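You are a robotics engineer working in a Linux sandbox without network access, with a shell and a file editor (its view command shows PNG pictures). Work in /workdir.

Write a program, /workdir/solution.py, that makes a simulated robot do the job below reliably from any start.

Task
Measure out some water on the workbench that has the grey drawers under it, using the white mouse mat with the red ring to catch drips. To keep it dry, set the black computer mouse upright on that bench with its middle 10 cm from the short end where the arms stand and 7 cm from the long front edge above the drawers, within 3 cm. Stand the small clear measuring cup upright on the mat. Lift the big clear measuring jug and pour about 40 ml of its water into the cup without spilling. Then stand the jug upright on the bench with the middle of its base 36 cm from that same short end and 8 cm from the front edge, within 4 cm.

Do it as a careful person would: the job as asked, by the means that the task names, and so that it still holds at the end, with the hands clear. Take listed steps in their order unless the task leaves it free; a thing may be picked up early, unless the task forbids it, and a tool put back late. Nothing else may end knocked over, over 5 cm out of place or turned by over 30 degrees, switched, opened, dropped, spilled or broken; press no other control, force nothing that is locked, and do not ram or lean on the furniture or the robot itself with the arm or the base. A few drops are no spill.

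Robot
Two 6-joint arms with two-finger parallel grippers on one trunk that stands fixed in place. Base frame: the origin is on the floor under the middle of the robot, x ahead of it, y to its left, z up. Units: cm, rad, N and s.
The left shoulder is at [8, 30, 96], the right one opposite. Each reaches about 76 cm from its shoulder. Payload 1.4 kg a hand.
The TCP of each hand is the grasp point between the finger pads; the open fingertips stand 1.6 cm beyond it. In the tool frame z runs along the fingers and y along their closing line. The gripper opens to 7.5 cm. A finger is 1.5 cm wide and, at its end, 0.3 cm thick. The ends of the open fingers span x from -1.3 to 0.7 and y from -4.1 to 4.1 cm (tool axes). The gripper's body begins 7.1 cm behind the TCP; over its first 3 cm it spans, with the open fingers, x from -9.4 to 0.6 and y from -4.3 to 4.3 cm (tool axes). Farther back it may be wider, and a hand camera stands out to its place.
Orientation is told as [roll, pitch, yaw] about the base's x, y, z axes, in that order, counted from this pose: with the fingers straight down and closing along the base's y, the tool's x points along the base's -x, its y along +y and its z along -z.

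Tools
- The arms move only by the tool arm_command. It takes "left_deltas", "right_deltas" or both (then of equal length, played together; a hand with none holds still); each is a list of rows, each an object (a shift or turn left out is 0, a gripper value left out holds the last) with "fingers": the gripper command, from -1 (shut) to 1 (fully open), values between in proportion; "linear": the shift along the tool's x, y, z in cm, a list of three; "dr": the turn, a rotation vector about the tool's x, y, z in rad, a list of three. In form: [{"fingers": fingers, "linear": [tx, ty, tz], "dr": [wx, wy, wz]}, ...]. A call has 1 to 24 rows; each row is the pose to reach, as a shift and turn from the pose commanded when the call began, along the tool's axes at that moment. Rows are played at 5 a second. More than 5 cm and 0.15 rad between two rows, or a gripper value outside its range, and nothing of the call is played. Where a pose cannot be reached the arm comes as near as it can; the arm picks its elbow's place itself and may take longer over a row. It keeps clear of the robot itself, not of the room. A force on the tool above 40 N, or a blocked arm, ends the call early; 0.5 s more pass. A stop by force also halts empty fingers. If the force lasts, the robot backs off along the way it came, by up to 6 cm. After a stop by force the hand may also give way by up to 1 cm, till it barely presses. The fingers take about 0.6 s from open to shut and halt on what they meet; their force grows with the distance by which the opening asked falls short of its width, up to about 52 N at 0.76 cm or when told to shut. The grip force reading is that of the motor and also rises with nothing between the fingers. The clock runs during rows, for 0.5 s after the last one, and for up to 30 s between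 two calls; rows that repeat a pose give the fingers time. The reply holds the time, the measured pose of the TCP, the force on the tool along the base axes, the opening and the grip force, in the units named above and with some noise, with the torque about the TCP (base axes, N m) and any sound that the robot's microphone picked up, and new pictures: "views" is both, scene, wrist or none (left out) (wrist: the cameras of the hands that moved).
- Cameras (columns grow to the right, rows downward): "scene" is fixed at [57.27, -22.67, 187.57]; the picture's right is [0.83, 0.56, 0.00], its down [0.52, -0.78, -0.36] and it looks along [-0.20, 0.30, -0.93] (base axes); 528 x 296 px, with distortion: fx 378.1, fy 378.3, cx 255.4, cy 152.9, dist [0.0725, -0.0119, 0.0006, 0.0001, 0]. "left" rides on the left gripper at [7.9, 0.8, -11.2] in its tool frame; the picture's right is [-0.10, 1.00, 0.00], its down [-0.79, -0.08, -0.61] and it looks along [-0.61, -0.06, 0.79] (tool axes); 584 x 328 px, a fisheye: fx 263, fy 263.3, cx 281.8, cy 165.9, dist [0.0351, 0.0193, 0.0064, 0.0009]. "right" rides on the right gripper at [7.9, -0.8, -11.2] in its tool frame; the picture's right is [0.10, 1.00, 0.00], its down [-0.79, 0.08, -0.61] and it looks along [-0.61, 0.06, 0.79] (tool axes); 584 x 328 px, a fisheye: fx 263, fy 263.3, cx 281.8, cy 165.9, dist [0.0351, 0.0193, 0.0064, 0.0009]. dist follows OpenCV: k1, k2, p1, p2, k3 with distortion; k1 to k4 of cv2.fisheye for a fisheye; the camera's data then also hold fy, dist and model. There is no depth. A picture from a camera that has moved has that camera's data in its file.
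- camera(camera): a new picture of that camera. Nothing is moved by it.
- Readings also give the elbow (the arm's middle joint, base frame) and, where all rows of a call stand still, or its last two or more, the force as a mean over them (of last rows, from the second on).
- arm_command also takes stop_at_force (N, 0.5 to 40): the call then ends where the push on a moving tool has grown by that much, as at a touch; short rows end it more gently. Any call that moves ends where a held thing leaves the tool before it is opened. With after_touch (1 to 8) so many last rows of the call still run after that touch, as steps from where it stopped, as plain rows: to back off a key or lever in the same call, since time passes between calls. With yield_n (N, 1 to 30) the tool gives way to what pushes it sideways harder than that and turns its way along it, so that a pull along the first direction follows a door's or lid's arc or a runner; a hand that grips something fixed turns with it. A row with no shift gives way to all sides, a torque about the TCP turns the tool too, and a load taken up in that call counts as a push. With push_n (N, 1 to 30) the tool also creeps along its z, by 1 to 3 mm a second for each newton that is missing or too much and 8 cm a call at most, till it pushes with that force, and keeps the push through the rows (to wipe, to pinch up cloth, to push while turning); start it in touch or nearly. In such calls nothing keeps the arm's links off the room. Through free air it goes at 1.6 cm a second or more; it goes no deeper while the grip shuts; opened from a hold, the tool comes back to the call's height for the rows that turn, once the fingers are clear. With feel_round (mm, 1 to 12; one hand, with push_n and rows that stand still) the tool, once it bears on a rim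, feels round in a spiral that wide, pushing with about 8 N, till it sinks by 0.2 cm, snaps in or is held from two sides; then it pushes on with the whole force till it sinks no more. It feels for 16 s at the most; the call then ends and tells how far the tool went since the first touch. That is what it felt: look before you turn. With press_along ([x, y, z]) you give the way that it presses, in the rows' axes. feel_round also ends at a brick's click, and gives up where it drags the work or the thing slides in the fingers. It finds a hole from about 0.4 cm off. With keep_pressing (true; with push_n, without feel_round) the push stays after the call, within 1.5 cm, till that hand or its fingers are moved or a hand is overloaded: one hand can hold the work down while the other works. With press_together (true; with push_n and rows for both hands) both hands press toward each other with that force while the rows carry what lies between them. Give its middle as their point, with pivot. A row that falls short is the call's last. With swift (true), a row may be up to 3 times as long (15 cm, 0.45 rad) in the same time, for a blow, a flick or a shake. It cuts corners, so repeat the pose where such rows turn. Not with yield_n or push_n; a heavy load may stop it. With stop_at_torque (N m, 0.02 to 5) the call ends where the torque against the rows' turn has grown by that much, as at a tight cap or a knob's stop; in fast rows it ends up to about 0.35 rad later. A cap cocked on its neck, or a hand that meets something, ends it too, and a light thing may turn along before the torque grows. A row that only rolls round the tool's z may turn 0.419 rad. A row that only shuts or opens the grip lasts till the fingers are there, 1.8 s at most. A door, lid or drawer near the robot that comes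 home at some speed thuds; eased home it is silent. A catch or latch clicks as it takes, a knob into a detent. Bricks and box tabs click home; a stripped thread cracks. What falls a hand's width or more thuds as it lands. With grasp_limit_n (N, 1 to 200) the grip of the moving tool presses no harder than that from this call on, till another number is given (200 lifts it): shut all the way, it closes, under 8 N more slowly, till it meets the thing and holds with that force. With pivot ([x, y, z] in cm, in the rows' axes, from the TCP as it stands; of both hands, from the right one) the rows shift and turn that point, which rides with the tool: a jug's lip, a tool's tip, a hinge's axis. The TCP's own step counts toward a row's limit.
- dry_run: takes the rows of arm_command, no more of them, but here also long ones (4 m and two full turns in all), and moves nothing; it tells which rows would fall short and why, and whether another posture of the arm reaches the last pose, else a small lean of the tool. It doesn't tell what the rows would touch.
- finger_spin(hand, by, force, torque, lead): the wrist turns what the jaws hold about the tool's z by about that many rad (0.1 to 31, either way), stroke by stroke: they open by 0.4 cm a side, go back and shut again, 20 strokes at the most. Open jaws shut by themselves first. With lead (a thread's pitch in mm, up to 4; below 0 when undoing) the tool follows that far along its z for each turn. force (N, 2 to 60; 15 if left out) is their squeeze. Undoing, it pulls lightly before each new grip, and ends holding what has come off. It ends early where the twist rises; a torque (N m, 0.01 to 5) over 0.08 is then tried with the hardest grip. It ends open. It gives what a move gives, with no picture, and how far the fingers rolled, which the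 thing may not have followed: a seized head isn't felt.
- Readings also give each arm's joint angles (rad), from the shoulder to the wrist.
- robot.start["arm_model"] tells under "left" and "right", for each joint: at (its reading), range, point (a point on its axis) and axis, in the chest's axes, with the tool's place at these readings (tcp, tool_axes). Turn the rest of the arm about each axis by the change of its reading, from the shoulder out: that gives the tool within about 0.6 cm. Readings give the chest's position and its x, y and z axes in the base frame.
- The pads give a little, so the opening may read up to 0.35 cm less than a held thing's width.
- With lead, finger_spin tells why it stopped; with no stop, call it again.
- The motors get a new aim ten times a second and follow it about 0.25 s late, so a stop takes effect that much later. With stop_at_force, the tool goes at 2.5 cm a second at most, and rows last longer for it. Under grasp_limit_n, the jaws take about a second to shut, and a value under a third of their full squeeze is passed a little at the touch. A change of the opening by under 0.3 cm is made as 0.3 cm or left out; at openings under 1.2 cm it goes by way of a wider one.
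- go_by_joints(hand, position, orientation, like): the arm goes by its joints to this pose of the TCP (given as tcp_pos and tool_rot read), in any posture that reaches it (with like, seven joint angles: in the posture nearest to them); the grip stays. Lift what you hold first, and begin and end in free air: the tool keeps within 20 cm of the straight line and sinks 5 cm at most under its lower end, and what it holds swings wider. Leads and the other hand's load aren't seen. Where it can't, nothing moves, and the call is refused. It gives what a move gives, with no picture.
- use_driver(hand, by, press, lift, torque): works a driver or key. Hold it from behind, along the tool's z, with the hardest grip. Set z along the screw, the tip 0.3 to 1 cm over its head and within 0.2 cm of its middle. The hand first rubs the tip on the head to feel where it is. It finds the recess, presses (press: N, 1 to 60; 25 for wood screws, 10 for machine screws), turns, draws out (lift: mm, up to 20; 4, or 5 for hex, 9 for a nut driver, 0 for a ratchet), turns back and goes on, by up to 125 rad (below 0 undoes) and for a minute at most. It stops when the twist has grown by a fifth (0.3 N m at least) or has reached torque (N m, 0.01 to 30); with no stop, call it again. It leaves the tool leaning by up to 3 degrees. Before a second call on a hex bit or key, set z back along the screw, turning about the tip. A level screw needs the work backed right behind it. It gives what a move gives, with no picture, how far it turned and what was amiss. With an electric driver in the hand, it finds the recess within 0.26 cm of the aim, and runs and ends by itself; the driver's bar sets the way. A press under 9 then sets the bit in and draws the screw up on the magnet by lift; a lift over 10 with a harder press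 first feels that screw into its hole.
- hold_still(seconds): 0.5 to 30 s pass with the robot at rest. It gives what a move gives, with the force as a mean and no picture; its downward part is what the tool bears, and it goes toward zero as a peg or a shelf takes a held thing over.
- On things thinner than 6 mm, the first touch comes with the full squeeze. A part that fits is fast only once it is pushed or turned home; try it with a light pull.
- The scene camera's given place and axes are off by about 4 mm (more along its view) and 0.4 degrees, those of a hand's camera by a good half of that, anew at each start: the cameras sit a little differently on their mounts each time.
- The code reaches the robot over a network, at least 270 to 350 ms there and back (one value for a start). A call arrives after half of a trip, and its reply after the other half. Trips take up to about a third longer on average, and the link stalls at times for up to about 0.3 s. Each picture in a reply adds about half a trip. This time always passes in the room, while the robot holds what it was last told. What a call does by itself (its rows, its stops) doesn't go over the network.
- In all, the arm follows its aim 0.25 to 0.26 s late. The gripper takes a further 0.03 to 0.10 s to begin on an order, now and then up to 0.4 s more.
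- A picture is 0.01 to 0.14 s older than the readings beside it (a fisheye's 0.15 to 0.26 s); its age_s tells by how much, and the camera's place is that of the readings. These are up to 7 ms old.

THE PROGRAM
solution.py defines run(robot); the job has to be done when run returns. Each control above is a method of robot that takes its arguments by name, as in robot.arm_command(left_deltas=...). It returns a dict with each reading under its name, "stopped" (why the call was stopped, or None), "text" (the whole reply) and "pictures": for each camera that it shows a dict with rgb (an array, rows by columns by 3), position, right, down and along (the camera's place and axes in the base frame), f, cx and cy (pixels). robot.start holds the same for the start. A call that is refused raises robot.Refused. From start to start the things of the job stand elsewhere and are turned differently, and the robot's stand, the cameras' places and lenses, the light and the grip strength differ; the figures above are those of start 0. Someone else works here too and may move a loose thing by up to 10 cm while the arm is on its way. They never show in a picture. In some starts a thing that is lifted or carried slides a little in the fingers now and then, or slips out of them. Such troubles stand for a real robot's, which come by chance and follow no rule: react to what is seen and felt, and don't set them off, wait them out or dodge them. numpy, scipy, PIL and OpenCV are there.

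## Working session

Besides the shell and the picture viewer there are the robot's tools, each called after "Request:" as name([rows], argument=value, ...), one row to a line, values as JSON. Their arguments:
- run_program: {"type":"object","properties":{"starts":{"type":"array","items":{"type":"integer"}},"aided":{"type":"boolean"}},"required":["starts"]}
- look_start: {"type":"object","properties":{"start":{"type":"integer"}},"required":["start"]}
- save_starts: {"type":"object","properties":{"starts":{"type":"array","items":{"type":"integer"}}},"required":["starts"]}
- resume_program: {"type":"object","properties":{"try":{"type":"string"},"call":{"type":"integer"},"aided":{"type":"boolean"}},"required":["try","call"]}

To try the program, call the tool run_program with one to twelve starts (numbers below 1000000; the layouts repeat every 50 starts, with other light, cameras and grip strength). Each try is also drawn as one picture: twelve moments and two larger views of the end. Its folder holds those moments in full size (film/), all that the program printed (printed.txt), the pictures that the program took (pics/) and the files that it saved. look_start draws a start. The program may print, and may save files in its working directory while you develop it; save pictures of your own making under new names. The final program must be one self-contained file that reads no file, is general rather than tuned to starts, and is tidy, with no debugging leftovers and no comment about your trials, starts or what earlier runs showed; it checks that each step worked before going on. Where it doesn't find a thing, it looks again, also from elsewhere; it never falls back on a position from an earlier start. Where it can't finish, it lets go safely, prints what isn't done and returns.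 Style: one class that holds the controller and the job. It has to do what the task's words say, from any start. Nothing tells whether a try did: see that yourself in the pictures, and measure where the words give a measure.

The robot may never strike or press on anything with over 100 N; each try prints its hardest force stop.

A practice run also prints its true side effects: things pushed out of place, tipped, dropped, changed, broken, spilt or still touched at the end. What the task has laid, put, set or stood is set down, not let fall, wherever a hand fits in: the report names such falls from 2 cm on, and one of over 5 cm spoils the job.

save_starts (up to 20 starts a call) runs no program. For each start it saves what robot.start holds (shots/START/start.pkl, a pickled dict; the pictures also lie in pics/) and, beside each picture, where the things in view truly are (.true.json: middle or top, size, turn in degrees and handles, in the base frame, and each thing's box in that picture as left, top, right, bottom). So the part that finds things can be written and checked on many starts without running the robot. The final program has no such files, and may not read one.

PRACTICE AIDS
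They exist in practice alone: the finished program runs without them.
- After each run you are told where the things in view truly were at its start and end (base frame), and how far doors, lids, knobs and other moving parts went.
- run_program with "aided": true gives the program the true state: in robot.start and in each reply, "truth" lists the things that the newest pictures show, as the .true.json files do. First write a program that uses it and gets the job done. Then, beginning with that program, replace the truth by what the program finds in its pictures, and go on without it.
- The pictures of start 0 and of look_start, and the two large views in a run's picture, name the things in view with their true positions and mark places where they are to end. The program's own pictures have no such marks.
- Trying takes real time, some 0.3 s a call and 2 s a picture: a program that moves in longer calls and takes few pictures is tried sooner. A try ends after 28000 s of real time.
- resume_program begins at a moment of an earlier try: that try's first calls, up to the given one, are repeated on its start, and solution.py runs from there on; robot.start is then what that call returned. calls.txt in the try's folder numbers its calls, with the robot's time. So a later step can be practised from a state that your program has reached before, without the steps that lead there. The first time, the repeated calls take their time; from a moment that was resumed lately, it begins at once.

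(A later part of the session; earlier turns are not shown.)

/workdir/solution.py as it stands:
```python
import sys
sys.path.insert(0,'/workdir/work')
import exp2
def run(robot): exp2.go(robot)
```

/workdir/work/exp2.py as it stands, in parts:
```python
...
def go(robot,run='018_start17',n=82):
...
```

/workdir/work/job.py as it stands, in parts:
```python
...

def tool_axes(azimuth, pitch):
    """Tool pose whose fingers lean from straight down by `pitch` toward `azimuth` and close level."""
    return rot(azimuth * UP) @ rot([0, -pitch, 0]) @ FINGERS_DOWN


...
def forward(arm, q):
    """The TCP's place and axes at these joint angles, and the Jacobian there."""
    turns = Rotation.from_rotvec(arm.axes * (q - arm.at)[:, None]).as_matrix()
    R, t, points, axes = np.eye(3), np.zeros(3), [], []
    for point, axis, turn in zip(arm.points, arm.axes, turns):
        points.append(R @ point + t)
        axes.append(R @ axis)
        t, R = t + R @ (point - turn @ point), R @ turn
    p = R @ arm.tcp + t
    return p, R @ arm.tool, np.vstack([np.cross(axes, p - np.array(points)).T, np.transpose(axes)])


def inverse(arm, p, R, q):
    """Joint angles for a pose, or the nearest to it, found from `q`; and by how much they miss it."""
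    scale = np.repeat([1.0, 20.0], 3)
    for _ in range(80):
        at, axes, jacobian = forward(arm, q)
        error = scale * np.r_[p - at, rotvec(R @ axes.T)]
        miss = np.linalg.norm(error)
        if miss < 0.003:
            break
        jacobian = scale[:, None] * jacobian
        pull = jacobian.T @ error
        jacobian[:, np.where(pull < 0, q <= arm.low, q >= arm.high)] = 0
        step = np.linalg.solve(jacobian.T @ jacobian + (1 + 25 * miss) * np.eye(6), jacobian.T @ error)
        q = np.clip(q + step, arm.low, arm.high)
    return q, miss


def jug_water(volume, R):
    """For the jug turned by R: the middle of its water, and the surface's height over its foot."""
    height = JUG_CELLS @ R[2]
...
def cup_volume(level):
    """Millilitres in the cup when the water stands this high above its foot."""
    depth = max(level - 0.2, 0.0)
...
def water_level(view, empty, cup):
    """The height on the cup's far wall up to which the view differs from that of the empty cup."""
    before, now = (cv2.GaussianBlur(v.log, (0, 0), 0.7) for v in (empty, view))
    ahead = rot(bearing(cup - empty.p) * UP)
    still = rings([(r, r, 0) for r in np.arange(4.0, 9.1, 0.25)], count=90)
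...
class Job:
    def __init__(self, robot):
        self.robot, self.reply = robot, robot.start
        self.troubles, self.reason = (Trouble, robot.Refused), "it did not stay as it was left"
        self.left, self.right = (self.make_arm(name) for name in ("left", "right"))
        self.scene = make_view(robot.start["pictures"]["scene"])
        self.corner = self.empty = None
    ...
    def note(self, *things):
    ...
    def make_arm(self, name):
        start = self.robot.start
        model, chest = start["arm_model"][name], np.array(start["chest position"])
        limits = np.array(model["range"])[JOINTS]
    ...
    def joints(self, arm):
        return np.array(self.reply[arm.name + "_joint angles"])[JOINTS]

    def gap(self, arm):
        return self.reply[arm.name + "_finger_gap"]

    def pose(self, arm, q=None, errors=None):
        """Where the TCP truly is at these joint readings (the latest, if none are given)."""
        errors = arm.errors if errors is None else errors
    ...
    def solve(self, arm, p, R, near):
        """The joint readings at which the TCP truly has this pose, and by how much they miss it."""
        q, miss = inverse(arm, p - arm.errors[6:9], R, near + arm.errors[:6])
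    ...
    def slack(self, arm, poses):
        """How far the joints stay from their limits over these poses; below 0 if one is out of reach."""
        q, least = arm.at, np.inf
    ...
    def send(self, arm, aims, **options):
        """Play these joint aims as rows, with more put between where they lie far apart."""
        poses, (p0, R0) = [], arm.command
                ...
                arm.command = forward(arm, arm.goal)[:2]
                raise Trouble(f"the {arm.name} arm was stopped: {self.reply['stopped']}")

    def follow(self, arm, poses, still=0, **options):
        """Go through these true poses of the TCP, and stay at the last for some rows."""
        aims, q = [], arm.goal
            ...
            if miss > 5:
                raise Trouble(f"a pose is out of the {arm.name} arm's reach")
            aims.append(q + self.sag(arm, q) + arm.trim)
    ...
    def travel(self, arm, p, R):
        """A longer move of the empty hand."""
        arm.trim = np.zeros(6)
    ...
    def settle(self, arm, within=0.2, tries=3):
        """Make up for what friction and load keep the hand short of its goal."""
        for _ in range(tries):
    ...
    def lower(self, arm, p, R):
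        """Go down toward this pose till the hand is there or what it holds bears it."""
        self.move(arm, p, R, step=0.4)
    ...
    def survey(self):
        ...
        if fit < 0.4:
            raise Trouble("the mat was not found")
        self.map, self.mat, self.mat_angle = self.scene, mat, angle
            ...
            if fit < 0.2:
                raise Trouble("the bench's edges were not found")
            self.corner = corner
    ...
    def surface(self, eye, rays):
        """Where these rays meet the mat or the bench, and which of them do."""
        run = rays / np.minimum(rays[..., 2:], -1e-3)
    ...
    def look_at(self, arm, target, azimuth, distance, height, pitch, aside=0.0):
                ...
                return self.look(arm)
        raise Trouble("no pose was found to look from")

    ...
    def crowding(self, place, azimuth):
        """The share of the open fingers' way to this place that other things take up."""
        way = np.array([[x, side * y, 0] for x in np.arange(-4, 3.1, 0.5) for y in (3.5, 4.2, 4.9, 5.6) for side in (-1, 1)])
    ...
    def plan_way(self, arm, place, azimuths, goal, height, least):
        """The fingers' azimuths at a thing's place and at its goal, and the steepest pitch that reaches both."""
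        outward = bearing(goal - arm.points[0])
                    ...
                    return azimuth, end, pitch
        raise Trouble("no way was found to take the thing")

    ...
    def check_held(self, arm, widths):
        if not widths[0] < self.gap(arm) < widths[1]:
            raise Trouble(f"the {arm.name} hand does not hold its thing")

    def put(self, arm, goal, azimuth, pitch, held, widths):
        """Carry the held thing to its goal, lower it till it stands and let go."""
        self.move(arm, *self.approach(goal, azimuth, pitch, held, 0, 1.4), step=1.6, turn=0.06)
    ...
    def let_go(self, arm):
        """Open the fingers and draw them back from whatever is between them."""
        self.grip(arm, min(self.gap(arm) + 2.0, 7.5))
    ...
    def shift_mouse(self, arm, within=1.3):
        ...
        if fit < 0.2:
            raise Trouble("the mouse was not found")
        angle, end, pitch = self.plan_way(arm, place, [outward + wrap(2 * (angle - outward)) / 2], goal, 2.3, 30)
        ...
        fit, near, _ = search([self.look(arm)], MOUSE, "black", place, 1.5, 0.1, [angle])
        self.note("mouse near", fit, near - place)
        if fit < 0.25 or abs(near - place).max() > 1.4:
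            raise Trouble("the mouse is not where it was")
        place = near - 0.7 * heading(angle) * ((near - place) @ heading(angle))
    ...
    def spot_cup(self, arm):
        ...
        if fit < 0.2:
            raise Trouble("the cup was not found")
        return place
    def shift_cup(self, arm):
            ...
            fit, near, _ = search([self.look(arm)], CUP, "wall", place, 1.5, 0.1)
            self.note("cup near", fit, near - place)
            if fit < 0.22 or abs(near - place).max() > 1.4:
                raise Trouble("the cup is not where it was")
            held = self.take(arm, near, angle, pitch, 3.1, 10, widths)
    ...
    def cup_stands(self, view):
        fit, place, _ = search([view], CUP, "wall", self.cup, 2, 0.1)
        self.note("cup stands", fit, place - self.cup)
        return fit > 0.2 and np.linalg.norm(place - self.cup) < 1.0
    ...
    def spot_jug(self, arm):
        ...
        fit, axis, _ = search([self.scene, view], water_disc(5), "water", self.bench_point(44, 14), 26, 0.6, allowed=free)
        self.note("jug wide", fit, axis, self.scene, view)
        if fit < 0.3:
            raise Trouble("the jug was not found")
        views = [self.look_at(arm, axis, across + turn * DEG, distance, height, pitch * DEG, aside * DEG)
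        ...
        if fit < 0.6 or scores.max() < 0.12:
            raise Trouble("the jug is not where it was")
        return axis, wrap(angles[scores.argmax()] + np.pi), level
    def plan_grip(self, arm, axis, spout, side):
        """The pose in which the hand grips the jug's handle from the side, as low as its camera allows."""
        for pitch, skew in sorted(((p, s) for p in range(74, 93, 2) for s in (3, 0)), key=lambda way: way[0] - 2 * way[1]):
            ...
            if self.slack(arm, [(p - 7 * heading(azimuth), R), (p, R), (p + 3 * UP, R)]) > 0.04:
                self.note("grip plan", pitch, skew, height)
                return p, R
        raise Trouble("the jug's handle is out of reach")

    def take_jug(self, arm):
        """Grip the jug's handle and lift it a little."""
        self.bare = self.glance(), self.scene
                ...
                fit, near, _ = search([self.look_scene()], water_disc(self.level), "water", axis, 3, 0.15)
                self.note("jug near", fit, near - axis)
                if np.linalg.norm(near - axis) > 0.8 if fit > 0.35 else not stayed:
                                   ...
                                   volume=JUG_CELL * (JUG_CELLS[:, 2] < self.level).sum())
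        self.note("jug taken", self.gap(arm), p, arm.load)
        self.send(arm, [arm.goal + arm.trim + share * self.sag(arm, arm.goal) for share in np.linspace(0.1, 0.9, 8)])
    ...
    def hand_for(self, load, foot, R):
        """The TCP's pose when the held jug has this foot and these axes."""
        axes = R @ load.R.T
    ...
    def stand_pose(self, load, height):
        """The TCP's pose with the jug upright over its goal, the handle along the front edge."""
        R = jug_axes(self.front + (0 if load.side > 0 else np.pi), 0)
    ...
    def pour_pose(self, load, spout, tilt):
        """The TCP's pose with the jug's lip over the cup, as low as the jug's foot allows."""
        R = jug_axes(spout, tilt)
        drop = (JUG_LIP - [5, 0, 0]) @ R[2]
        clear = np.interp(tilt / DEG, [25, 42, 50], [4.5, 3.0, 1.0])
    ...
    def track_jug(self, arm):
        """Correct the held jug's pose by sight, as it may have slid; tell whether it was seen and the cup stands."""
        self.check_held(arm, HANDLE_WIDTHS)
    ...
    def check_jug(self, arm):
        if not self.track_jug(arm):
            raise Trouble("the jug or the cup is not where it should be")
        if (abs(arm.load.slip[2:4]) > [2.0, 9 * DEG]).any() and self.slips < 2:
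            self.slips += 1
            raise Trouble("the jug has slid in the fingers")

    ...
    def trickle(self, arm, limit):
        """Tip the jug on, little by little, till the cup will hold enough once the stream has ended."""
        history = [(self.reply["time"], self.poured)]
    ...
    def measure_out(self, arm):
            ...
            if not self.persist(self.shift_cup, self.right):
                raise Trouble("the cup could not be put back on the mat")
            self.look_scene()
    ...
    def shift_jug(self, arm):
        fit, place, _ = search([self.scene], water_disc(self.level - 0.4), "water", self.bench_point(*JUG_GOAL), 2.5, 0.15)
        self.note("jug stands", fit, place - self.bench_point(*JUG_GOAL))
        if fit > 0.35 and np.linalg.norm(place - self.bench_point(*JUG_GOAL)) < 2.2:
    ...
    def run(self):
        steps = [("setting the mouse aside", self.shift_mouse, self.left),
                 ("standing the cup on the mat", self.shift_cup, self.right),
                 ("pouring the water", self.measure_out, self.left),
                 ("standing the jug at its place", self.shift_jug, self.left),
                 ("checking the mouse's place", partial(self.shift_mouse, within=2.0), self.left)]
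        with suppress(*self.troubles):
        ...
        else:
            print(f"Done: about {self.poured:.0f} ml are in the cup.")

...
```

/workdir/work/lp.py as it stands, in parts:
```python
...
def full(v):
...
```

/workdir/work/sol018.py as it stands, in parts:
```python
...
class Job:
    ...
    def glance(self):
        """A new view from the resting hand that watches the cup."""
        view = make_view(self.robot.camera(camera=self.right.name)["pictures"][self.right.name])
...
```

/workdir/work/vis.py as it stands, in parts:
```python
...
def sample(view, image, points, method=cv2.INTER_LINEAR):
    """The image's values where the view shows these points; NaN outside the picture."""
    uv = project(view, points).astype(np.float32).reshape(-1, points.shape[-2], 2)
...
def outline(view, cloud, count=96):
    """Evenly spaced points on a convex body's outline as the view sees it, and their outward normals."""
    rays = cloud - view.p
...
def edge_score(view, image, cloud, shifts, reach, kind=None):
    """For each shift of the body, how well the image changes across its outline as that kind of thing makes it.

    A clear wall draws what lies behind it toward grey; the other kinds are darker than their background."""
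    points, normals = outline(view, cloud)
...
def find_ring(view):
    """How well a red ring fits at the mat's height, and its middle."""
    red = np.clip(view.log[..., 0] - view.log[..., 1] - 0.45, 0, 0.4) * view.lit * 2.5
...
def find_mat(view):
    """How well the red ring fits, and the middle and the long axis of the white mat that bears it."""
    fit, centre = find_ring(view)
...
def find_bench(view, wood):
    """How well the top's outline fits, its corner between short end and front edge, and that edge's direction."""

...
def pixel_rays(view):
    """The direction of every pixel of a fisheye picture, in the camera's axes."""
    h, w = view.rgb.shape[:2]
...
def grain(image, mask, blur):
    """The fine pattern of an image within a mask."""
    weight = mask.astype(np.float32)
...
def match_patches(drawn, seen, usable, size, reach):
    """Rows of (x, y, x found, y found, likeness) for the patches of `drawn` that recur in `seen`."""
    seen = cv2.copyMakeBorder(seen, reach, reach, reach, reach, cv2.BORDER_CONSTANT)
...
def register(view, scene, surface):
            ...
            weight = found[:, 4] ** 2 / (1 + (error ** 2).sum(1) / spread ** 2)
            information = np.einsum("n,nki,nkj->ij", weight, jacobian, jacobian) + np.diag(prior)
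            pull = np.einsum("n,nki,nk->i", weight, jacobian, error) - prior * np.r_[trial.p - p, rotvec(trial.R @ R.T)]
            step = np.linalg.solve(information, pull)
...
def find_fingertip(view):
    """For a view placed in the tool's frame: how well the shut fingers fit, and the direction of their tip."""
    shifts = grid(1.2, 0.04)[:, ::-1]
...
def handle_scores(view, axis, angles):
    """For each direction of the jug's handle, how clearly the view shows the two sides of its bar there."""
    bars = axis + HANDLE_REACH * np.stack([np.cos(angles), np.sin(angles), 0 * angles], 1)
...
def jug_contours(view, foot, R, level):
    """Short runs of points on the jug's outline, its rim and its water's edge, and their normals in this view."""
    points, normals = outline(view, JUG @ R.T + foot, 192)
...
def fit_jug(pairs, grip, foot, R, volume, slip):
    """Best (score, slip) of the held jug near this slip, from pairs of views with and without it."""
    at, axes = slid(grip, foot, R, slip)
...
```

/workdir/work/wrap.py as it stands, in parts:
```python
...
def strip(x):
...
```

```bash
cd /workdir/work; mkdir -p old; cp vis.py job.py sol.py old/; cat > sol.py <<'EOF'
"""Measure out water on the workbench: set the mouse aside, stand the cup on the mat, pour, and stand the jug.

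The fixed camera's picture of the bench serves as a map. Each view from a hand is placed on that map by the bench's
pattern, which also calibrates that arm. Things are found by fitting their outlines to such views. The left hand moves
the mouse and pours from the jug; the right hand places the cup and then watches the water rise in it.

Units are cm, rad, N, s and ml. A pose is a place p and a matrix of axes R in the robot's base frame.
"""
from contextlib import suppress
from functools import partial
from types import SimpleNamespace

import cv2
import numpy as np
from scipy.ndimage import gaussian_filter1d, maximum_filter1d, uniform_filter1d
from scipy.optimize import least_squares
from scipy.spatial.transform import Rotation

DEG = np.pi / 180
UP = np.array([0.0, 0.0, 1.0])

# The job. Goals are measured from the top's short end and front edge; the drawers stand a little proud of that edge.
MOUSE_GOAL = (10.0, 5.7)
JUG_GOAL = (36.0, 7.1)
WANTED_ML = 40.0
ATTEMPTS = 6

# The things. Sections are (half length, half width, height); the jug's spout points along its x.
BENCH_Z = 92.0
MAT_Z = BENCH_Z + 0.3
MAT_HALF = np.array([11.85, 9.35])
RING_RADIUS = 6.9
MOUSE_SECTIONS = [(5.0, 2.7, 0.0), (5.2, 2.9, 1.1), (4.5, 2.8, 1.9), (3.5, 2.3, 2.7), (2.4, 1.6, 3.3), (1.0, 0.7, 3.7)]
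CUP_SECTIONS = [(2.5, 2.5, 0.0), (3.0, 3.0, 5.0)]
JUG_HEIGHT = 14.5
JUG_SECTIONS = [(4.7, 4.7, 0.0), (5.0, 5.0, 0.4), (5.95, 5.95, JUG_HEIGHT)]
JUG_LIP = np.array([7.15, 0.0, JUG_HEIGHT])
JUG_MIDDLE = np.array([-0.8, 0.0, 6.5])
JUG_WEIGHT = 1.8
HANDLE_REACH = 9.5
STREAM_LAG = 1.6

# The finger gaps at which each thing is held, and how far the jug is apt to shift and turn in the grip.
MOUSE_WIDTHS = (4.3, 6.8)
CUP_WIDTHS = (4.6, 6.6)
HANDLE_WIDTHS = (0.6, 2.6)
JUG_PLAY = np.array([0.45, 0.45, 0.6, 2.5 * DEG, 1.2 * DEG, 2.0 * DEG])

# The robot. An arm's errors are six joint offsets, the map's shift, and the shift and turn of its camera's mount.
JOINTS = [0, 1, 3, 4, 5, 6]
STIFFNESS = np.array([8000, 8000, 8000, 1000, 1000, 1000])
ERROR_SPREAD = np.r_[np.array([0.6, 0.7, 0.5, 2.8, 1.6, 1.7]) * DEG, 0.6, 0.6, 0.15, [0.2] * 3, [0.28 * DEG] * 3]
FINGERS_DOWN = np.diag([-1.0, 1.0, -1.0])
FINGERTIP = np.array([0.7, 0.0, 1.6])
CAMERA_CORNER = np.array([9.4, 0.0, -12.0])
WIDEST = 7.5

# Colours as brightness and two hues, and the greys toward which a clear wall draws what lies behind it.
LIGHT_AND_HUE = np.array([[1 / 3, 2, -1], [1 / 3, 0, 2], [1 / 3, -2, -1]])
WALL_GREYS = np.array([[light, warmth, 0.0] for light in (0.5, 0.7) for warmth in (-0.06, 0.1)])


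# ---- Geometry ----

def rot(vector):
    return Rotation.from_rotvec(vector).as_matrix()


def rotvec(matrix):
    return Rotation.from_matrix(matrix).as_rotvec()


def heading(angle):
    return np.array([np.cos(angle), np.sin(angle), 0.0])


def bearing(vector):
    return np.arctan2(vector[1], vector[0])


def wrap(angle):
    return (angle + np.pi) % (2 * np.pi) - np.pi


def unit(vectors):
    return vectors / np.maximum(np.linalg.norm(vectors, axis=-1, keepdims=True), 1e-9)


def grid(half, step):
    a = np.arange(-half, half + step / 2, step)
    return np.stack(np.meshgrid(a, a, [0.0]), -1).reshape(-1, 3)


def rings(sections, power=2.0, count=72):
    """Points of a solid given by its sections, which are ellipses or, with a higher power, fuller."""
    a = np.linspace(0, 2 * np.pi, count, endpoint=False)
    x, y = (np.sign(c) * abs(c) ** (2 / power) for c in (np.cos(a), np.sin(a)))
    return np.vstack([np.c_[rx * x, ry * y, np.full(count, z)] for rx, ry, z in sections])


# ---- Shapes and water ----

def cup_bore(height):
    return 2.4 + 0.1 * height


def cup_volume(level):
    """Millilitres in the cup when the water stands this high above its foot."""
    depth = max(level - 0.2, 0.0)
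    low, high = cup_bore(0), cup_bore(depth)
    return np.pi * depth * (low * low + low * high + high * high) / 3


def jug_bore(height):
    return 4.85 + height / JUG_HEIGHT


def jug_cells():
    """Points spread evenly through the inside of the jug, and the volume that each stands for."""
    low, high = np.array([-6, -6, 0.25]), np.array([6, 6, JUG_HEIGHT])
    cells = np.random.default_rng(0).uniform(low, high, (60000, 3))
    return cells[np.hypot(cells[:, 0], cells[:, 1]) < jug_bore(cells[:, 2])], np.prod(high - low) / len(cells)


def jug_axes(spout, tilt):
    return rot(spout * UP) @ rot([0, tilt, 0])


def jug_water(volume, R):
    """For the jug turned by R: the middle of its water, and the surface's height over its foot."""
    height, filled = JUG_CELLS @ R[2], int(volume / JUG_CELL)
    level = np.partition(height, filled)[filled]
    return JUG_CELLS[height <= level].mean(0), level


def brim_tilt(volume):
    """The tilt at which this much water reaches the jug's lip."""
    for tilt in np.arange(20, 90, 0.25) * DEG:
        R = jug_axes(0, tilt)
        if jug_water(volume, R)[1] > JUG_LIP @ R[2]:
            return tilt
    raise RuntimeError("the jug holds too little water")


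def water_disc(level):
    return rings([(jug_bore(level), jug_bore(level), level)])


MAT = np.array([[x * MAT_HALF[0], y * MAT_HALF[1], 0] for x in (-1, 1) for y in (-1, 1)])
MOUSE = rings(MOUSE_SECTIONS, power=2.5)
CUP = rings(CUP_SECTIONS)
JUG = rings(JUG_SECTIONS)
JUG_RIM = rings(JUG_SECTIONS[-1:], count=120)[12:-12]
JUG_CELLS, JUG_CELL = jug_cells()
FINGERS = np.array([[x, side * thick, z] for z, thick, top in ((1.6, 0.17, -1.3), (-1.0, 0.6, -3.5))
                    for x in (top, 0.7) for side in (-1, 1)])


# ---- Cameras ----

def make_view(picture):
    """A picture with its camera's pose and lens, its logarithm and the mask of its well-lit pixels."""
    rgb = picture["rgb"]
    axes = np.array([picture["right"], picture["down"], picture["along"]], float).T
    log = np.log(rgb.astype(np.float32) + 12)
    light = cv2.GaussianBlur(rgb.max(2).astype(np.float32), (0, 0), 1.0)
    return SimpleNamespace(
        rgb=rgb, log=log, p=np.array(picture["position"], float), R=Rotation.from_matrix(axes).as_matrix(),
        f=np.array([picture["f"], picture["fy"]]), c=np.array([picture["cx"], picture["cy"]]),
        k=np.array(picture["dist"], float), fisheye=picture["model"] == "fisheye",
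        warmest=float(np.percentile((log[..., 0] - log[..., 2])[light > np.percentile(light, 60)], 85)),
        lit=light > 0.38 * np.percentile(light, 95))


def lens(view, directions):
    """The pixel of each direction given in the camera's axes."""
    (x, y, z), k = np.moveaxis(directions, -1, 0), view.k
    if view.fisheye:
        r = np.hypot(x, y) + 1e-9
        t = np.arctan2(r, z)
        t2 = t * t
        g = t * (1 + t2 * (k[0] + t2 * (k[1] + t2 * (k[2] + t2 * k[3])))) / r
        a, b = x * g, y * g
    else:
        x, y = x / z, y / z
        r2 = np.minimum(x * x + y * y, 2.5)
        g = 1 + r2 * (k[0] + r2 * (k[1] + r2 * k[4]))
        a = x * g + 2 * k[2] * x * y + k[3] * (r2 + 2 * x * x)
        b = y * g + k[2] * (r2 + 2 * y * y) + 2 * k[3] * x * y
    return np.stack([a, b], -1) * view.f + view.c


def pixel_rays(view):
    """The direction of every pixel of a fisheye picture, in the camera's axes."""
    h, w = view.rgb.shape[:2]
    a = (np.stack(np.meshgrid(np.arange(w), np.arange(h)), -1) - view.c) / view.f
    r = np.linalg.norm(a, axis=-1) + 1e-9
    t = np.linspace(0, 1.6, 400)
    t = np.interp(r, t * np.polyval(np.r_[view.k[::-1], 1], t * t), t)
    return np.dstack([a * (np.sin(t) / r)[..., None], np.cos(t)])


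def project(view, points):
    return lens(view, (points - view.p) @ view.R)


def sample(view, image, points, method=cv2.INTER_LINEAR):
    """The image's values where the view shows these points; NaN outside the picture."""
    uv = project(view, points).astype(np.float32).reshape(-1, points.shape[-2], 2)
    parts = [cv2.remap(image, uv[i:i + 30000], None, method, borderValue=(np.nan,) * 4)
             for i in range(0, len(uv), 30000)]
    return np.concatenate(parts).reshape(points.shape[:-1] + image.shape[2:])


def top_view(view, image, origin, angle, rows, columns):
    """The image laid flat at the origin's height, with rows along `angle` and columns to the right of it."""
    points = origin + rows[:, None, None] * heading(angle) + columns[None, :, None] * heading(angle - 90 * DEG)
    return sample(view, image, points)


def grain(image, mask, blur):
    """The fine pattern of an image within a mask."""
    weight = mask.astype(np.float32)
    image = np.where(mask, image, 0).astype(np.float32)
    fine, coarse = (cv2.GaussianBlur(image, (0, 0), s) / (cv2.GaussianBlur(weight, (0, 0), s) + 1e-4)
                    for s in (blur, 6))
    return np.clip((fine - coarse) * weight, -0.1, 0.1)


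def match_patches(drawn, seen, usable, size, reach):
    """Rows of (x, y, x found, y found, likeness) for the patches of `drawn` that recur in `seen`."""
    seen = cv2.copyMakeBorder(seen, reach, reach, reach, reach, cv2.BORDER_CONSTANT)
    found = []
    for y in range(size, drawn.shape[0] - size, size):
        for x in range(size + 6, drawn.shape[1] - size - 6, size):
            patch = np.s_[y - size:y + size + 1, x - size:x + size + 1]
            if not usable[y, x] or usable[patch].mean() < 0.6:
                continue
            near = seen[y - size:y + size + 1 + 2 * reach, x - size:x + size + 1 + 2 * reach]
            fit = cv2.matchTemplate(near, drawn[patch], cv2.TM_CCOEFF_NORMED)
            _, peak, _, (i, j) = cv2.minMaxLoc(fit)
            if peak > 0.45 and 0 < i < 2 * reach and 0 < j < 2 * reach:
                di, dj = ((a - b) / (2 * (a + b - 2 * peak) - 1e-9)
                          for a, b in ((fit[j, i - 1], fit[j, i + 1]), (fit[j - 1, i], fit[j + 1, i])))
                found.append((x, y, x + i - reach + di, y + j - reach + dj, peak))
    return np.array(found).reshape(-1, 5)


def register(view, scene, surface):
    """Correct a hand view's pose by the bench's pattern in the scene view.

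    Returns the information matrix of the new pose, or None if too little of the pattern is recognised."""
    rays, grey = pixel_rays(view), view.log.mean(2)
    pattern = np.where(scene.lit, scene.log.mean(2), np.nan).astype(np.float32)
    free = cv2.erode(view.lit.astype(np.uint8), np.ones((3, 3))) > 0
    prior = np.repeat([1 / 1.5 ** 2, 1 / 0.08 ** 2], 3)
    p, R = view.p, view.R
    for reach, blur, size in ((36, 1.6, 20), (10, 1.3, 14), (4, 1.0, 12), (3, 1.0, 12)):
        points, usable = surface(p, rays @ R.T)
        drawn = sample(scene, pattern, points, cv2.INTER_CUBIC)
        usable &= np.isfinite(drawn)
        found = match_patches(grain(drawn, usable, 0.7 * blur), grain(grey, free, blur), usable, size, reach)
        if len(found) < 8:
            return None
        shifts = found[:, 2:4] - found[:, :2]
        apart = np.linalg.norm(shifts[:, None] - shifts, axis=2)
        found = found[apart[((apart < 8) * found[:, 4] ** 2).sum(1).argmax()] < 16]
        world = points[found[:, 1].astype(int), found[:, 0].astype(int)]
        for spread in (30, 10, 5, 3, 2, 2) if reach > 10 else (4, 2, 1, 1, 1):
            uv = lens(view, (world - p) @ R)
            error = found[:, 2:4] - uv
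            nudged = [lens(view, (world - p - 1e-4 * e[:3]) @ rot(1e-4 * e[3:]) @ R) for e in np.eye(6)]
            jacobian = (np.stack(nudged, -1) - uv[..., None]) / 1e-4
            weight = found[:, 4] ** 2 / (1 + (error ** 2).sum(1) / spread ** 2)
            information = np.einsum("n,nki,nkj->ij", weight, jacobian, jacobian) + np.diag(prior)
            pull = np.einsum("n,nki,nk->i", weight, jacobian, error) - prior * np.r_[p - view.p, rotvec(R @ view.R.T)]
            step = np.linalg.solve(information, pull)
            p, R = p + step[:3], rot(step[3:]) @ R
    view.agree = int((np.linalg.norm(error, axis=1) < 1.2).sum())  # DEV
    if (np.linalg.norm(error, axis=1) < 1.2).sum() < 25:
        return None
    view.p, view.R = p, R
    return information


# ---- Finding things ----

def outline(view, cloud, count=96):
    """Evenly spaced points on a convex body's outline as the view sees it, and their outward normals."""
    rays = cloud - view.p
    ahead = unit(rays.mean(0))
    across = unit(np.cross(ahead, [0.48, 0.6, 0.64]))
    flat = (rays / (rays @ ahead)[:, None]) @ np.array([across, np.cross(ahead, across)]).T
    hull = cv2.convexHull((1000 * flat).astype(np.float32), returnPoints=False)[:, 0]
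    hull = np.r_[hull, hull[0]]
    length = np.r_[0, np.cumsum(np.linalg.norm(np.diff(flat[hull], axis=0), axis=1))]
    at = np.linspace(0, length[-1], count, endpoint=False)
    points = np.stack([np.interp(at, length, cloud[hull, i]) for i in range(3)], 1)
    normals = unit(np.cross(np.roll(points, -1, 0) - np.roll(points, 1, 0), points - view.p))
    return points, normals * np.sign(((points - cloud.mean(0)) * normals).sum(1, keepdims=True))


def tone(view, blur, kind):
    """The image in which a "black" thing, a body of "water" or a clear "wall" shows best."""
    def soft(image):
        return cv2.GaussianBlur(image.astype(np.float32), (0, 0), max(blur, 0.6))

    if kind == "wall":
        return soft(view.rgb @ LIGHT_AND_HUE / np.percentile(view.rgb[..., 1], 90))
    if kind == "water":
        image = (view.log.mean(2) + np.minimum(view.log[..., 0] - view.log[..., 2], view.warmest)) / 0.2
        return np.where(view.lit, soft(image), np.float32("nan"))
    light = view.log.max(2)
    return soft(np.clip((light - np.percentile(light, 90) + 1.15) / 0.6, 0, 1))


def edge_score(view, image, cloud, shifts, reach, kind=None):
    """For each shift of the body, how well the image changes across its outline as that kind of thing makes it.

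    A clear wall draws what lies behind it toward grey; the other kinds are darker than their background."""
    points, normals = outline(view, cloud)
    moved = points + shifts[:, None]
    outer, inner = (sample(view, image, moved + side * reach * normals) for side in (1, -1))
    if kind == "wall":
        outer, inner = (x.reshape(len(shifts), 32, -1, 3).mean(2) for x in (outer, inner))
        bare = ((inner - outer) ** 2).sum(2)
        veiled = ((inner - 0.65 * outer - 0.35 * WALL_GREYS[:, None, None]) ** 2).sum(3)
        gain = np.where(inner[..., 0] < 0.3, -0.7, (bare - veiled) / (bare + veiled + 0.01))
        return np.nan_to_num(gain).mean(2).max(0)
    step = np.clip(np.nan_to_num(outer - inner), -2, 2).reshape(len(shifts), 16, -1).mean(2)
    score = np.clip(step, -1, 1).mean(1)
    if kind == "black":
        score -= np.nan_to_num(sample(view, image, moved - 0.35 * (points - points.mean(0)))).mean(1)
    return score


def search(views, cloud, kind, centre, half, step, angles=(0.0,), allowed=None, spare=0):
    """Best (fit, place, angle) of a body standing within `half` of `centre`, by its outline in the views.

    The `spare` views that show it worst are left out."""
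    reach = max(0.16 if kind == "wall" else 0.25, 0.9 * step)
    images = [tone(view, 0.5 * reach * view.f[0] / np.linalg.norm(view.p - centre), kind) for view in views]
    places = centre + grid(half, step)
    if allowed is not None:
        places = places[allowed(places)]
    tiles = np.round((places - centre) / 9) @ [1000, 1, 0]
    best = (-1.0, centre, angles[0])
    for tile in np.unique(tiles):
        batch = places[tiles == tile]
        middle = batch.mean(0)
        for angle in angles:
            body = cloud @ rot(angle * UP).T + middle
            scores = [edge_score(view, image, body, batch - middle, reach, kind) for view, image in zip(views, images)]
            scores = np.sort(scores, 0)[spare:].mean(0)
            if scores.max() > best[0]:
                best = (scores.max(), batch[scores.argmax()], angle)
    return best


def find_ring(view):
    """How well a red ring fits at the mat's height, and its middle."""
    red = np.clip(view.log[..., 0] - view.log[..., 1] - 0.45, 0, 0.4) * view.lit * 2.5
    rows, columns = np.arange(10, 100, 0.5), np.arange(-50, 50, 0.5)
    top = np.nan_to_num(top_view(view, red.astype(np.float32), MAT_Z * UP, 0, rows, columns))
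    r = np.linalg.norm(grid(10, 0.5), axis=1).reshape(41, 41)
    ring = abs(r - RING_RADIUS) < 0.7
    rest = (abs(r - RING_RADIUS) > 1.6) & (r < 10)
    fit = cv2.filter2D(top, -1, ring / ring.sum() - rest / rest.sum())
    i, j = np.unravel_index(fit.argmax(), fit.shape)
    return fit[i, j], np.array([rows[i], -columns[j], MAT_Z])


def find_mat(view):
    """How well the red ring fits, and the middle and the long axis of the white mat that bears it."""
    fit, centre = find_ring(view)
    colour = cv2.GaussianBlur(view.log[..., 0] - view.log[..., 2], (0, 0), 1.0) / 0.35
    angles = np.arange(-180, 0, 5) * DEG
    for half, step, reach in ((2.0, 0.5, 0.8), (0.6, 0.15, 0.35)):
        shifts = grid(half, step)
        scores = np.array([edge_score(view, colour, MAT @ rot(t * UP).T + centre, shifts, reach) for t in angles])
        k, n = np.unravel_index(scores.argmax(), scores.shape)
        centre, angle = centre + shifts[n], angles[k]
        angles = angle + np.arange(-4, 4.1, 1) * DEG
    return fit, centre, angle


def wood_likeness(view, mat):
    """An image that is near 1 where the picture looks like the bench round the mat."""
    log = cv2.GaussianBlur(view.log, (0, 0), 0.7)
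    looks = np.dstack([log.mean(2) / 0.45, (log[..., 0] - log[..., 2]) / 0.3])
    usual = np.nanmedian(sample(view, looks, mat + rings([(r, r, 0) for r in (16, 18, 20)])), 0)
    return np.exp(-((looks - usual) ** 2).sum(2)).astype(np.float32)


def find_bench(view, wood):
    """How well the top's outline fits, its corner between short end and front edge, and that edge's direction."""
    def best(angles, centre, half, step, reach):
        a = np.arange(-half - reach, half + 55, step)
        d = int(round(reach / step))
        n, short, long = int(2 * half / step) + d, int(35 / step), int(50 / step)
        found = []
        for angle in angles:
            top = top_view(view, wood, centre, angle, a, a)
            end = np.nan_to_num(np.roll(top, -d, 0) - np.roll(top, d, 0)).cumsum(1)
            front = np.nan_to_num(np.roll(top, -d, 1) - np.roll(top, d, 1)).cumsum(0)
            score = end[d:n, d + short:n + short] - end[d:n, d:n] + front[d + long:n + long, d:n] - front[d:n, d:n]
            i, j = np.unravel_index(score.argmax(), score.shape)
            corner = centre + a[i + d] * heading(angle) + a[j + d] * heading(angle - 90 * DEG)
            found.append((score[i, j] / (short + long), corner, angle))
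        return max(found, key=lambda item: item[0])

    _, rough, direction = best(np.arange(0, 91, 2) * DEG, np.array([25.0, 0.0, BENCH_Z]), 30, 0.5, 1.0)
    return best(direction + np.arange(-2, 2.1, 0.25) * DEG, rough, 1.5, 0.15, 0.45)


def find_fingertip(view):
    """For a view placed in the tool's frame: how well the shut fingers fit, and the direction of their tip."""
    shifts = grid(1.2, 0.04)[:, ::-1]
    scores = edge_score(view, tone(view, 0.6, "black"), FINGERS, shifts, 0.12)
    return scores.max(), unit((FINGERTIP + shifts[scores.argmax()] - view.p) @ view.R)


def handle_scores(view, foot, angles):
    """For each direction of the jug's handle, how clearly the view shows the two sides of its bar there."""
    bars = foot + HANDLE_REACH * np.array([heading(angle) for angle in angles])
    across = unit(np.cross(bars - view.p, UP))
    radial = (across * unit(bars - foot)).sum(1)
    half = np.hypot(0.68 * radial, 1.1 * np.sqrt(1 - radial ** 2))[:, None]
    image = tone(view, 0.6, "water")
    heights = np.linspace(3.6, 11.6, 48)[:, None] * UP

    def column(offset):
        return sample(view, image, (bars + offset * across)[:, None] + heights)

    sides = [np.clip(np.nan_to_num(column(s * (half + 0.2)) - column(s * (half - 0.17))), -0.6, 0.6).mean(1)
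             for s in (-1, 1)]
    beside = abs(((bars - foot) * across).sum(1)) > 7.0
    return np.where(beside, np.minimum(*sides) + 0.25 * (sides[0] + sides[1]), 0)


# ---- Watching the pour ----

def jug_contours(view, foot, R, level):
    """Short runs of points on the jug's outline, its rim and its water's edge, and their normals in this view."""
    points, normals = outline(view, JUG @ R.T + foot, 192)
    circle = rings([(1, 1, 0)], count=120)
    rise = circle @ R[2]
    height = (level - jug_bore(0) * rise) / (R[2, 2] + rise / JUG_HEIGHT)
    water = (circle * jug_bore(height)[:, None] + height[:, None] * UP) @ R.T + foot
    curves = [JUG_RIM @ R.T + foot, water]
    kept = np.r_[(points - foot) @ R[:, 2] < JUG_HEIGHT - 0.2, np.ones(len(JUG_RIM), bool), abs(height - 7) < 6.5]
    normals = np.vstack([normals] + [unit(np.cross(np.gradient(curve, axis=0), curve - view.p)) for curve in curves])
    return (x.reshape(-1, 6, 3)[kept.reshape(-1, 6).all(1)] for x in (np.vstack([points] + curves), normals))


def new_edges(view, bare, points, normals):
    """For each run of points: the edges up to 3 cm beside it that the view `bare` lacks, its middle and normal."""
    pixel = np.linalg.norm(points.mean((0, 1)) - view.p) / view.f[0] / 0.05
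    across = points[:, :, None] + np.linspace(-3, 3, 121)[:, None] * normals[:, :, None]
    now, before = (pixel * gaussian_filter1d(sample(v, v.log, across).mean(1), pixel, axis=1, order=1)
                   for v in (view, bare))
    edges = np.minimum(np.linalg.norm(now - before, axis=2), 1.5 * np.linalg.norm(now, axis=2))
    usual = uniform_filter1d(np.nan_to_num(edges), int(12 * pixel) | 1, axis=1)
    return np.nan_to_num(np.clip(edges / (usual + 0.004) - 0.8, -0.5, 1.5)), points.mean(1), unit(normals.mean(1))


def slid(grip, foot, R, slip):
    """The jug's foot and axes after a slip: a shift along its axes and a turn about the point where it is gripped."""
    turn = rot(R @ slip[3:])
    return grip + R @ slip[:3] + turn @ (foot - grip), turn @ R


def fit_jug(pairs, grip, foot, R, volume, slip):
    """Best (score, slip) of the held jug near this slip, from pairs of views with and without it."""
    at, axes = slid(grip, foot, R, slip)
    level = jug_water(volume, axes)[1]
    found = [new_edges(view, bare, *jug_contours(view, at, axes, level)) for view, bare in pairs]
    edges, points, normals = (np.vstack(part) for part in zip(*found))
    offsets = np.c_[normals @ R, np.cross(points - grip, normals) @ R].T / 0.05
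    steps, best = JUG_PLAY * np.random.default_rng(0).normal(size=(4000, 6)), np.zeros((1, 6))
    for scale, blur, keep in ((1.4, 5, 30), (0.6, 3, 20), (0.25, 2, 10), (0.1, 1, 1)):
        guesses = np.resize(best, steps.shape) + scale * steps
        soft = gaussian_filter1d(maximum_filter1d(edges, 2 * blur - 1, axis=1), 0.5 * blur, axis=1)
        scores = soft[np.arange(len(soft)), np.clip(np.round(guesses @ offsets + 60), 0, 120).astype(int)].sum(1)
        size = ((slip + guesses) / JUG_PLAY) ** 2
        scores -= 0.8 * size[:, [0, 1, 4, 5]].sum(1) + 2.0 * np.log1p(0.4 * size[:, 2:4].sum(1))
        best = guesses[np.argsort(-scores)[:keep]]
    return scores.max(), slip + best[0]


def water_level(view, empty, cup):
    """The height on the cup's far wall up to which the view differs from that of the empty cup.

    The two views are first matched in shift and colour by the mat before and beside the cup."""
    before, now = (cv2.GaussianBlur(v.log, (0, 0), 0.7) for v in (empty, view))
    ahead = rot(bearing(cup - empty.p) * UP)
    mat = rings([(r, r, 0) for r in np.arange(4.0, 9.1, 0.25)], count=90)
    mat = cup + mat[(mat[:, 0] < 0) | (abs(mat[:, 1]) > 4.5)] @ ahead.T
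    mat = mat[np.nan_to_num(sample(empty, before, mat)[:, 0]) > 4.2]

    def change(points, match):
        shifted = SimpleNamespace(**{**vars(view), "c": view.c + match[:2]})
        return np.nan_to_num(sample(shifted, now, points) - sample(empty, before, points) - match[2:])

    def misfit(match):
        return change(mat, match).ravel()

    def slopes(match):
        return np.transpose([(misfit(match + 0.3 * e) - misfit(match - 0.3 * e)) / 0.6 for e in np.eye(5)])

    best = least_squares(misfit, np.zeros(5), slopes, loss="cauchy", f_scale=0.04, max_nfev=6).x
    heights = np.arange(0, 3.8, 0.04)
    around = np.array([heading(a) for a in np.linspace(-50, 50, 31) * DEG]) @ ahead.T
    wall = cup + cup_bore(heights)[:, None, None] * around + heights[:, None, None] * UP
    share = np.clip((np.linalg.norm(change(wall, best), axis=2) - 0.05) / 0.08, 0, 1).mean(1)
    return heights[np.cumsum(share - 0.4).argmax()]


# ---- Kinematics ----

def forward(arm, q):
    """The TCP's place and axes at these joint angles, and the Jacobian there."""
    turns = Rotation.from_rotvec(arm.axes * (q - arm.at)[:, None]).as_matrix()
    R, t, points, axes = np.eye(3), np.zeros(3), [], []
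    for point, axis, turn in zip(arm.points, arm.axes, turns):
        points.append(R @ point + t)
        axes.append(R @ axis)
        t, R = t + R @ (point - turn @ point), R @ turn
    p = R @ arm.tcp + t
    return p, R @ arm.tool, np.vstack([np.cross(axes, p - np.array(points)).T, np.transpose(axes)])


def inverse(arm, p, R, q):
    """Joint angles for a pose, or the nearest to it, found from `q`; and by how much they miss it."""
    scale = np.repeat([1.0, 20.0], 3)
    for _ in range(80):
        at, axes, jacobian = forward(arm, q)
        error = scale * np.r_[p - at, rotvec(R @ axes.T)]
        miss = np.linalg.norm(error)
        if miss < 0.003:
            break
        jacobian = scale[:, None] * jacobian
        jacobian[:, np.where(jacobian.T @ error < 0, q <= arm.low, q >= arm.high)] = 0
        step = np.linalg.solve(jacobian.T @ jacobian + (1 + 25 * miss) * np.eye(6), jacobian.T @ error)
        q = np.clip(q + step, arm.low, arm.high)
    return q, miss


def tool_axes(azimuth, pitch):
    """The tool's axes when its fingers lean from straight down by `pitch` toward `azimuth` and close level."""
    return rot(azimuth * UP) @ rot([0, -pitch, 0]) @ FINGERS_DOWN


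def approach(place, azimuth, pitch, height, back=0.0):
    """The TCP's pose at a height over a place, or some way short of that."""
    return place + height * UP - back * heading(azimuth), tool_axes(azimuth, pitch)


def hand_for(load, foot, R):
    """The TCP's pose when the held jug has this foot and these axes."""
    axes = R @ load.R.T
    return foot - axes @ load.p, axes


class Job:
    """Controls both arms and does the job. A step that goes wrong raises RuntimeError and is then begun anew."""

    def __init__(self, robot):
        self.robot, self.reply = robot, robot.start
        self.troubles = (RuntimeError, ValueError, cv2.error, robot.Refused)
        self.left, self.right = self.make_arm("left"), self.make_arm("right")
        self.scene = make_view(robot.start["pictures"]["scene"])
        self.map = self.wood = self.corner = self.front = None
        self.mat = self.mat_angle = self.mouse = self.cup = self.jug = self.level = self.spout = None
        self.watch = self.watch_read = self.bare = self.empty = self.reason = None
        self.attempt, self.regrips, self.poured, self.tilt = 0, 0, 0.0, 0.0

    # ---- Arms ----

    def make_arm(self, name):
        """An arm's model, what is known of its errors, and what it was last told."""
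        start = self.robot.start
        model, chest = start["arm_model"][name], np.array(start["chest position"])
        limits = np.array(model["range"])[JOINTS]
        arm = SimpleNamespace(
            name=name, at=np.array(model["at"])[JOINTS], low=limits[:, 0], high=limits[:, 1],
            points=np.array(model["point"])[JOINTS] + chest, axes=unit(np.array(model["axis"])[JOINTS]),
            tcp=np.array(model["tcp"]) + chest, tool=Rotation.from_matrix(np.transpose(model["tool_axes"])).as_matrix(),
            errors=np.zeros(15), sightings=[], tip=(0.27, None), trim=np.zeros(6), opening=WIDEST, load=None)
        arm.goal = self.joints(arm)
        arm.command = p, R = forward(arm, arm.goal)[:2]
        camera = make_view(start["pictures"][name])
        arm.mount = (camera.p - p) @ R, R.T @ camera.R
        return arm

    def joints(self, arm):
        return np.array(self.reply[arm.name + "_joint angles"])[JOINTS]

    def gap(self, arm):
        return self.reply[arm.name + "_finger_gap"]

    def pose(self, arm, q=None, errors=None):
        """Where the TCP truly is at these joint readings (the latest, if none are given)."""
        errors = arm.errors if errors is None else errors
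        p, R, _ = forward(arm, (self.joints(arm) if q is None else q) + errors[:6])
        return p + errors[6:9], R

    def camera_pose(self, arm, q, errors):
        p, R = self.pose(arm, q, errors)
        return p + R @ (arm.mount[0] + errors[9:12]), R @ rot(errors[12:]) @ arm.mount[1]

    def solve(self, arm, p, R, near):
        """The joint readings at which the TCP truly has this pose, and by how much they miss it."""
        q, miss = inverse(arm, p - arm.errors[6:9], R, near + arm.errors[:6])
        return q - arm.errors[:6], miss

    def slack(self, arm, poses):
        """How far the joints stay from their limits over these poses; below 0 if one is out of reach."""
        q, least = arm.at, np.inf
        for p, R in poses:
            q, miss = self.solve(arm, p, R, q)
            least = min(least, (q - arm.low).min(), (arm.high - q).min(), 0.5 * q[2] - 0.1, 1 - 10 * miss)
        return least

    def aim(self, arm, q, share=1.0):
        """What the soft joints must be told to stand at `q` while they bear this share of the jug."""
        load = arm.load
        if load is None:
            return q + arm.trim
        _, R, jacobian = forward(arm, q + arm.errors[:6])
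        middle, _ = jug_water(load.volume, R @ load.R)
        water = 0.00981 * load.volume
        moment = R @ (water * (load.p + load.R @ middle) + JUG_WEIGHT * (load.p + load.R @ JUG_MIDDLE))
        return q + arm.trim + share * jacobian.T @ np.r_[(water + JUG_WEIGHT) * UP, np.cross(moment, UP)] / STIFFNESS

    def send(self, arm, aims, **options):
        """Play these joint aims as rows, with more put between where they lie far apart."""
        poses, (p0, R0) = [], arm.command
        for q in aims:
            p, R, _ = forward(arm, q)
            turn = rotvec(R0.T @ R)
            n = int(max(np.linalg.norm(p - p0) / 4.8, np.linalg.norm(turn) / 0.14)) + 1
            poses += [(p0 + (p - p0) * k / n, R0 @ rot(turn * k / n)) for k in range(1, n + 1)]
            p0, R0 = p, R
        fingers = 2 * arm.opening / WIDEST - 1
        while poses:
            part, poses, (p0, R0) = poses[:24], poses[24:], arm.command
            rows = [{"fingers": fingers, "linear": ((p - p0) @ R0).tolist(), "dr": rotvec(R0.T @ R).tolist()}
                    for p, R in part]
            self.reply = self.robot.arm_command(**{arm.name + "_deltas": rows}, **options)
            arm.command = part[-1]
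            if self.reply["stopped"]:
                arm.goal = self.joints(arm)
                arm.command = forward(arm, arm.goal)[:2]
                raise RuntimeError(f"the {arm.name} arm was stopped: {self.reply['stopped']}")

    def follow(self, arm, poses, still=0):
        """Go through these true poses of the TCP, and stay at the last for some rows."""
        aims, q = [], arm.goal
        for p, R in poses:
            q, miss = self.solve(arm, p, R, q)
            miss > 0.5 and self.note("miss", miss, p)  # DEV
            if miss > 5:
                raise RuntimeError(f"a pose is out of the {arm.name} arm's reach")
            aims.append(self.aim(arm, q))
        arm.goal = q
        self.send(arm, aims + aims[-1:] * still)

    def move(self, arm, p, R=None, step=3.5, turn=0.12):
        """Go in a straight line, starting and ending softly, by at most this step and turn a row."""
        p0, R0 = self.pose(arm, arm.goal)
        change = np.zeros(3) if R is None else rotvec(R0.T @ R)
        n = int(1.3 * max(np.linalg.norm(p - p0) / step, np.linalg.norm(change) / turn)) + 1
        shares = np.arange(1, n + 1) / n
        shares = shares - 0.3 * np.sin(2 * np.pi * shares) / (2 * np.pi)
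        self.follow(arm, [(p0 + (p - p0) * s, R0 @ rot(change * s)) for s in shares])

    def travel(self, arm, p, R):
        """A longer move of the empty hand."""
        arm.trim = np.zeros(6)
        self.move(arm, p, R)

    def hold(self, arm, rows, **options):
        self.send(arm, [self.aim(arm, arm.goal)] * rows, **options)

    def settle(self, arm, within=0.2, rounds=3):
        """Make up for what friction and load keep the hand short of its goal."""
        for _ in range(rounds):
            (p, R), (goal, axes) = self.pose(arm), self.pose(arm, arm.goal)
            if np.linalg.norm(p - goal) < within and np.linalg.norm(rotvec(R @ axes.T)) < 0.08 * within:
                return
            lag = arm.goal - self.joints(arm)
            trim = arm.trim + 0.9 * lag / max(abs(lag).max() / 0.1, 1)
            arm.trim = trim / max(np.linalg.norm(forward(arm, arm.goal)[2][:3] @ trim) / 3.5, 1)
            self.hold(arm, 2)

    def lower(self, arm, p, R):
        """Go down toward this pose till the hand is there or what it holds bears it."""
        self.move(arm, p, R, step=0.4)
        z, idle = self.pose(arm)[0][2], 0
        while z > p[2] and idle < 2:
            self.move(arm, self.pose(arm, arm.goal)[0] - 0.35 * UP)
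            before, z = z, self.pose(arm)[0][2]
            idle = idle + 1 if before - z < 0.1 else 0
        if idle:
            self.move(arm, self.pose(arm, arm.goal)[0] + 0.35 * idle * UP)

    def grip(self, arm, opening, force=200):
        arm.opening = opening
        self.hold(arm, 4 if opening else 7, grasp_limit_n=force)

    def check_held(self, arm, widths):
        if not widths[0] < self.gap(arm) < widths[1]:
            raise RuntimeError(f"the {arm.name} hand does not hold its thing")

    def let_go(self, arm):
        """Open the fingers and draw them back from whatever is between them."""
        self.grip(arm, min(self.gap(arm) + 2.0, WIDEST))
        p, R = self.pose(arm, arm.goal)
        self.move(arm, p - 7 * R[:, 2], step=1.2)
        self.move(arm, p - 10 * R[:, 2] + 4 * UP, step=2.5)

    def park(self, arm):
        """Take the empty hand clear of the bench, and command that pose anew in case a row has fallen short."""
        if arm.load is not None:
            raise RuntimeError("the jug could not be set down")
        aside = arm.points[0, 1] * (1 + 0.2 * (self.attempt % 2))
        self.travel(arm, np.array([30.0, aside, BENCH_Z + 14]), tool_axes(0, 25 * DEG))
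        p, R = arm.command
        angles = Rotation.from_matrix(R @ FINGERS_DOWN).as_euler("xyz")
        with suppress(self.robot.Refused):
            self.reply = self.robot.go_by_joints(hand=arm.name, position=p.tolist(), orientation=angles.tolist(),
                                                 like=list(self.reply[arm.name + "_joint angles"]))

    # ---- The bench and the cameras ----

    def survey(self, arm):
        """Find the mat and the bench; the scene view then serves as the map for the hand cameras."""
        fit, mat, angle = find_mat(self.scene)
        self.note("mat", fit, mat, angle / DEG)
        if fit < 0.4:
            ahead = np.array([50.0, 0.0, BENCH_Z])
            fit, mat, angle = find_mat(self.look_at(arm, ahead, bearing(ahead - arm.points[0]), 26, 27, 25 * DEG))
            self.note("mat", fit, mat, angle / DEG)
        if fit < 0.4:
            raise RuntimeError("the mat was not found")
        self.wood = wood_likeness(self.scene, mat)
        if self.map is None:
            fit, self.corner, self.front = find_bench(self.scene, self.wood)
            if fit < 0.2:
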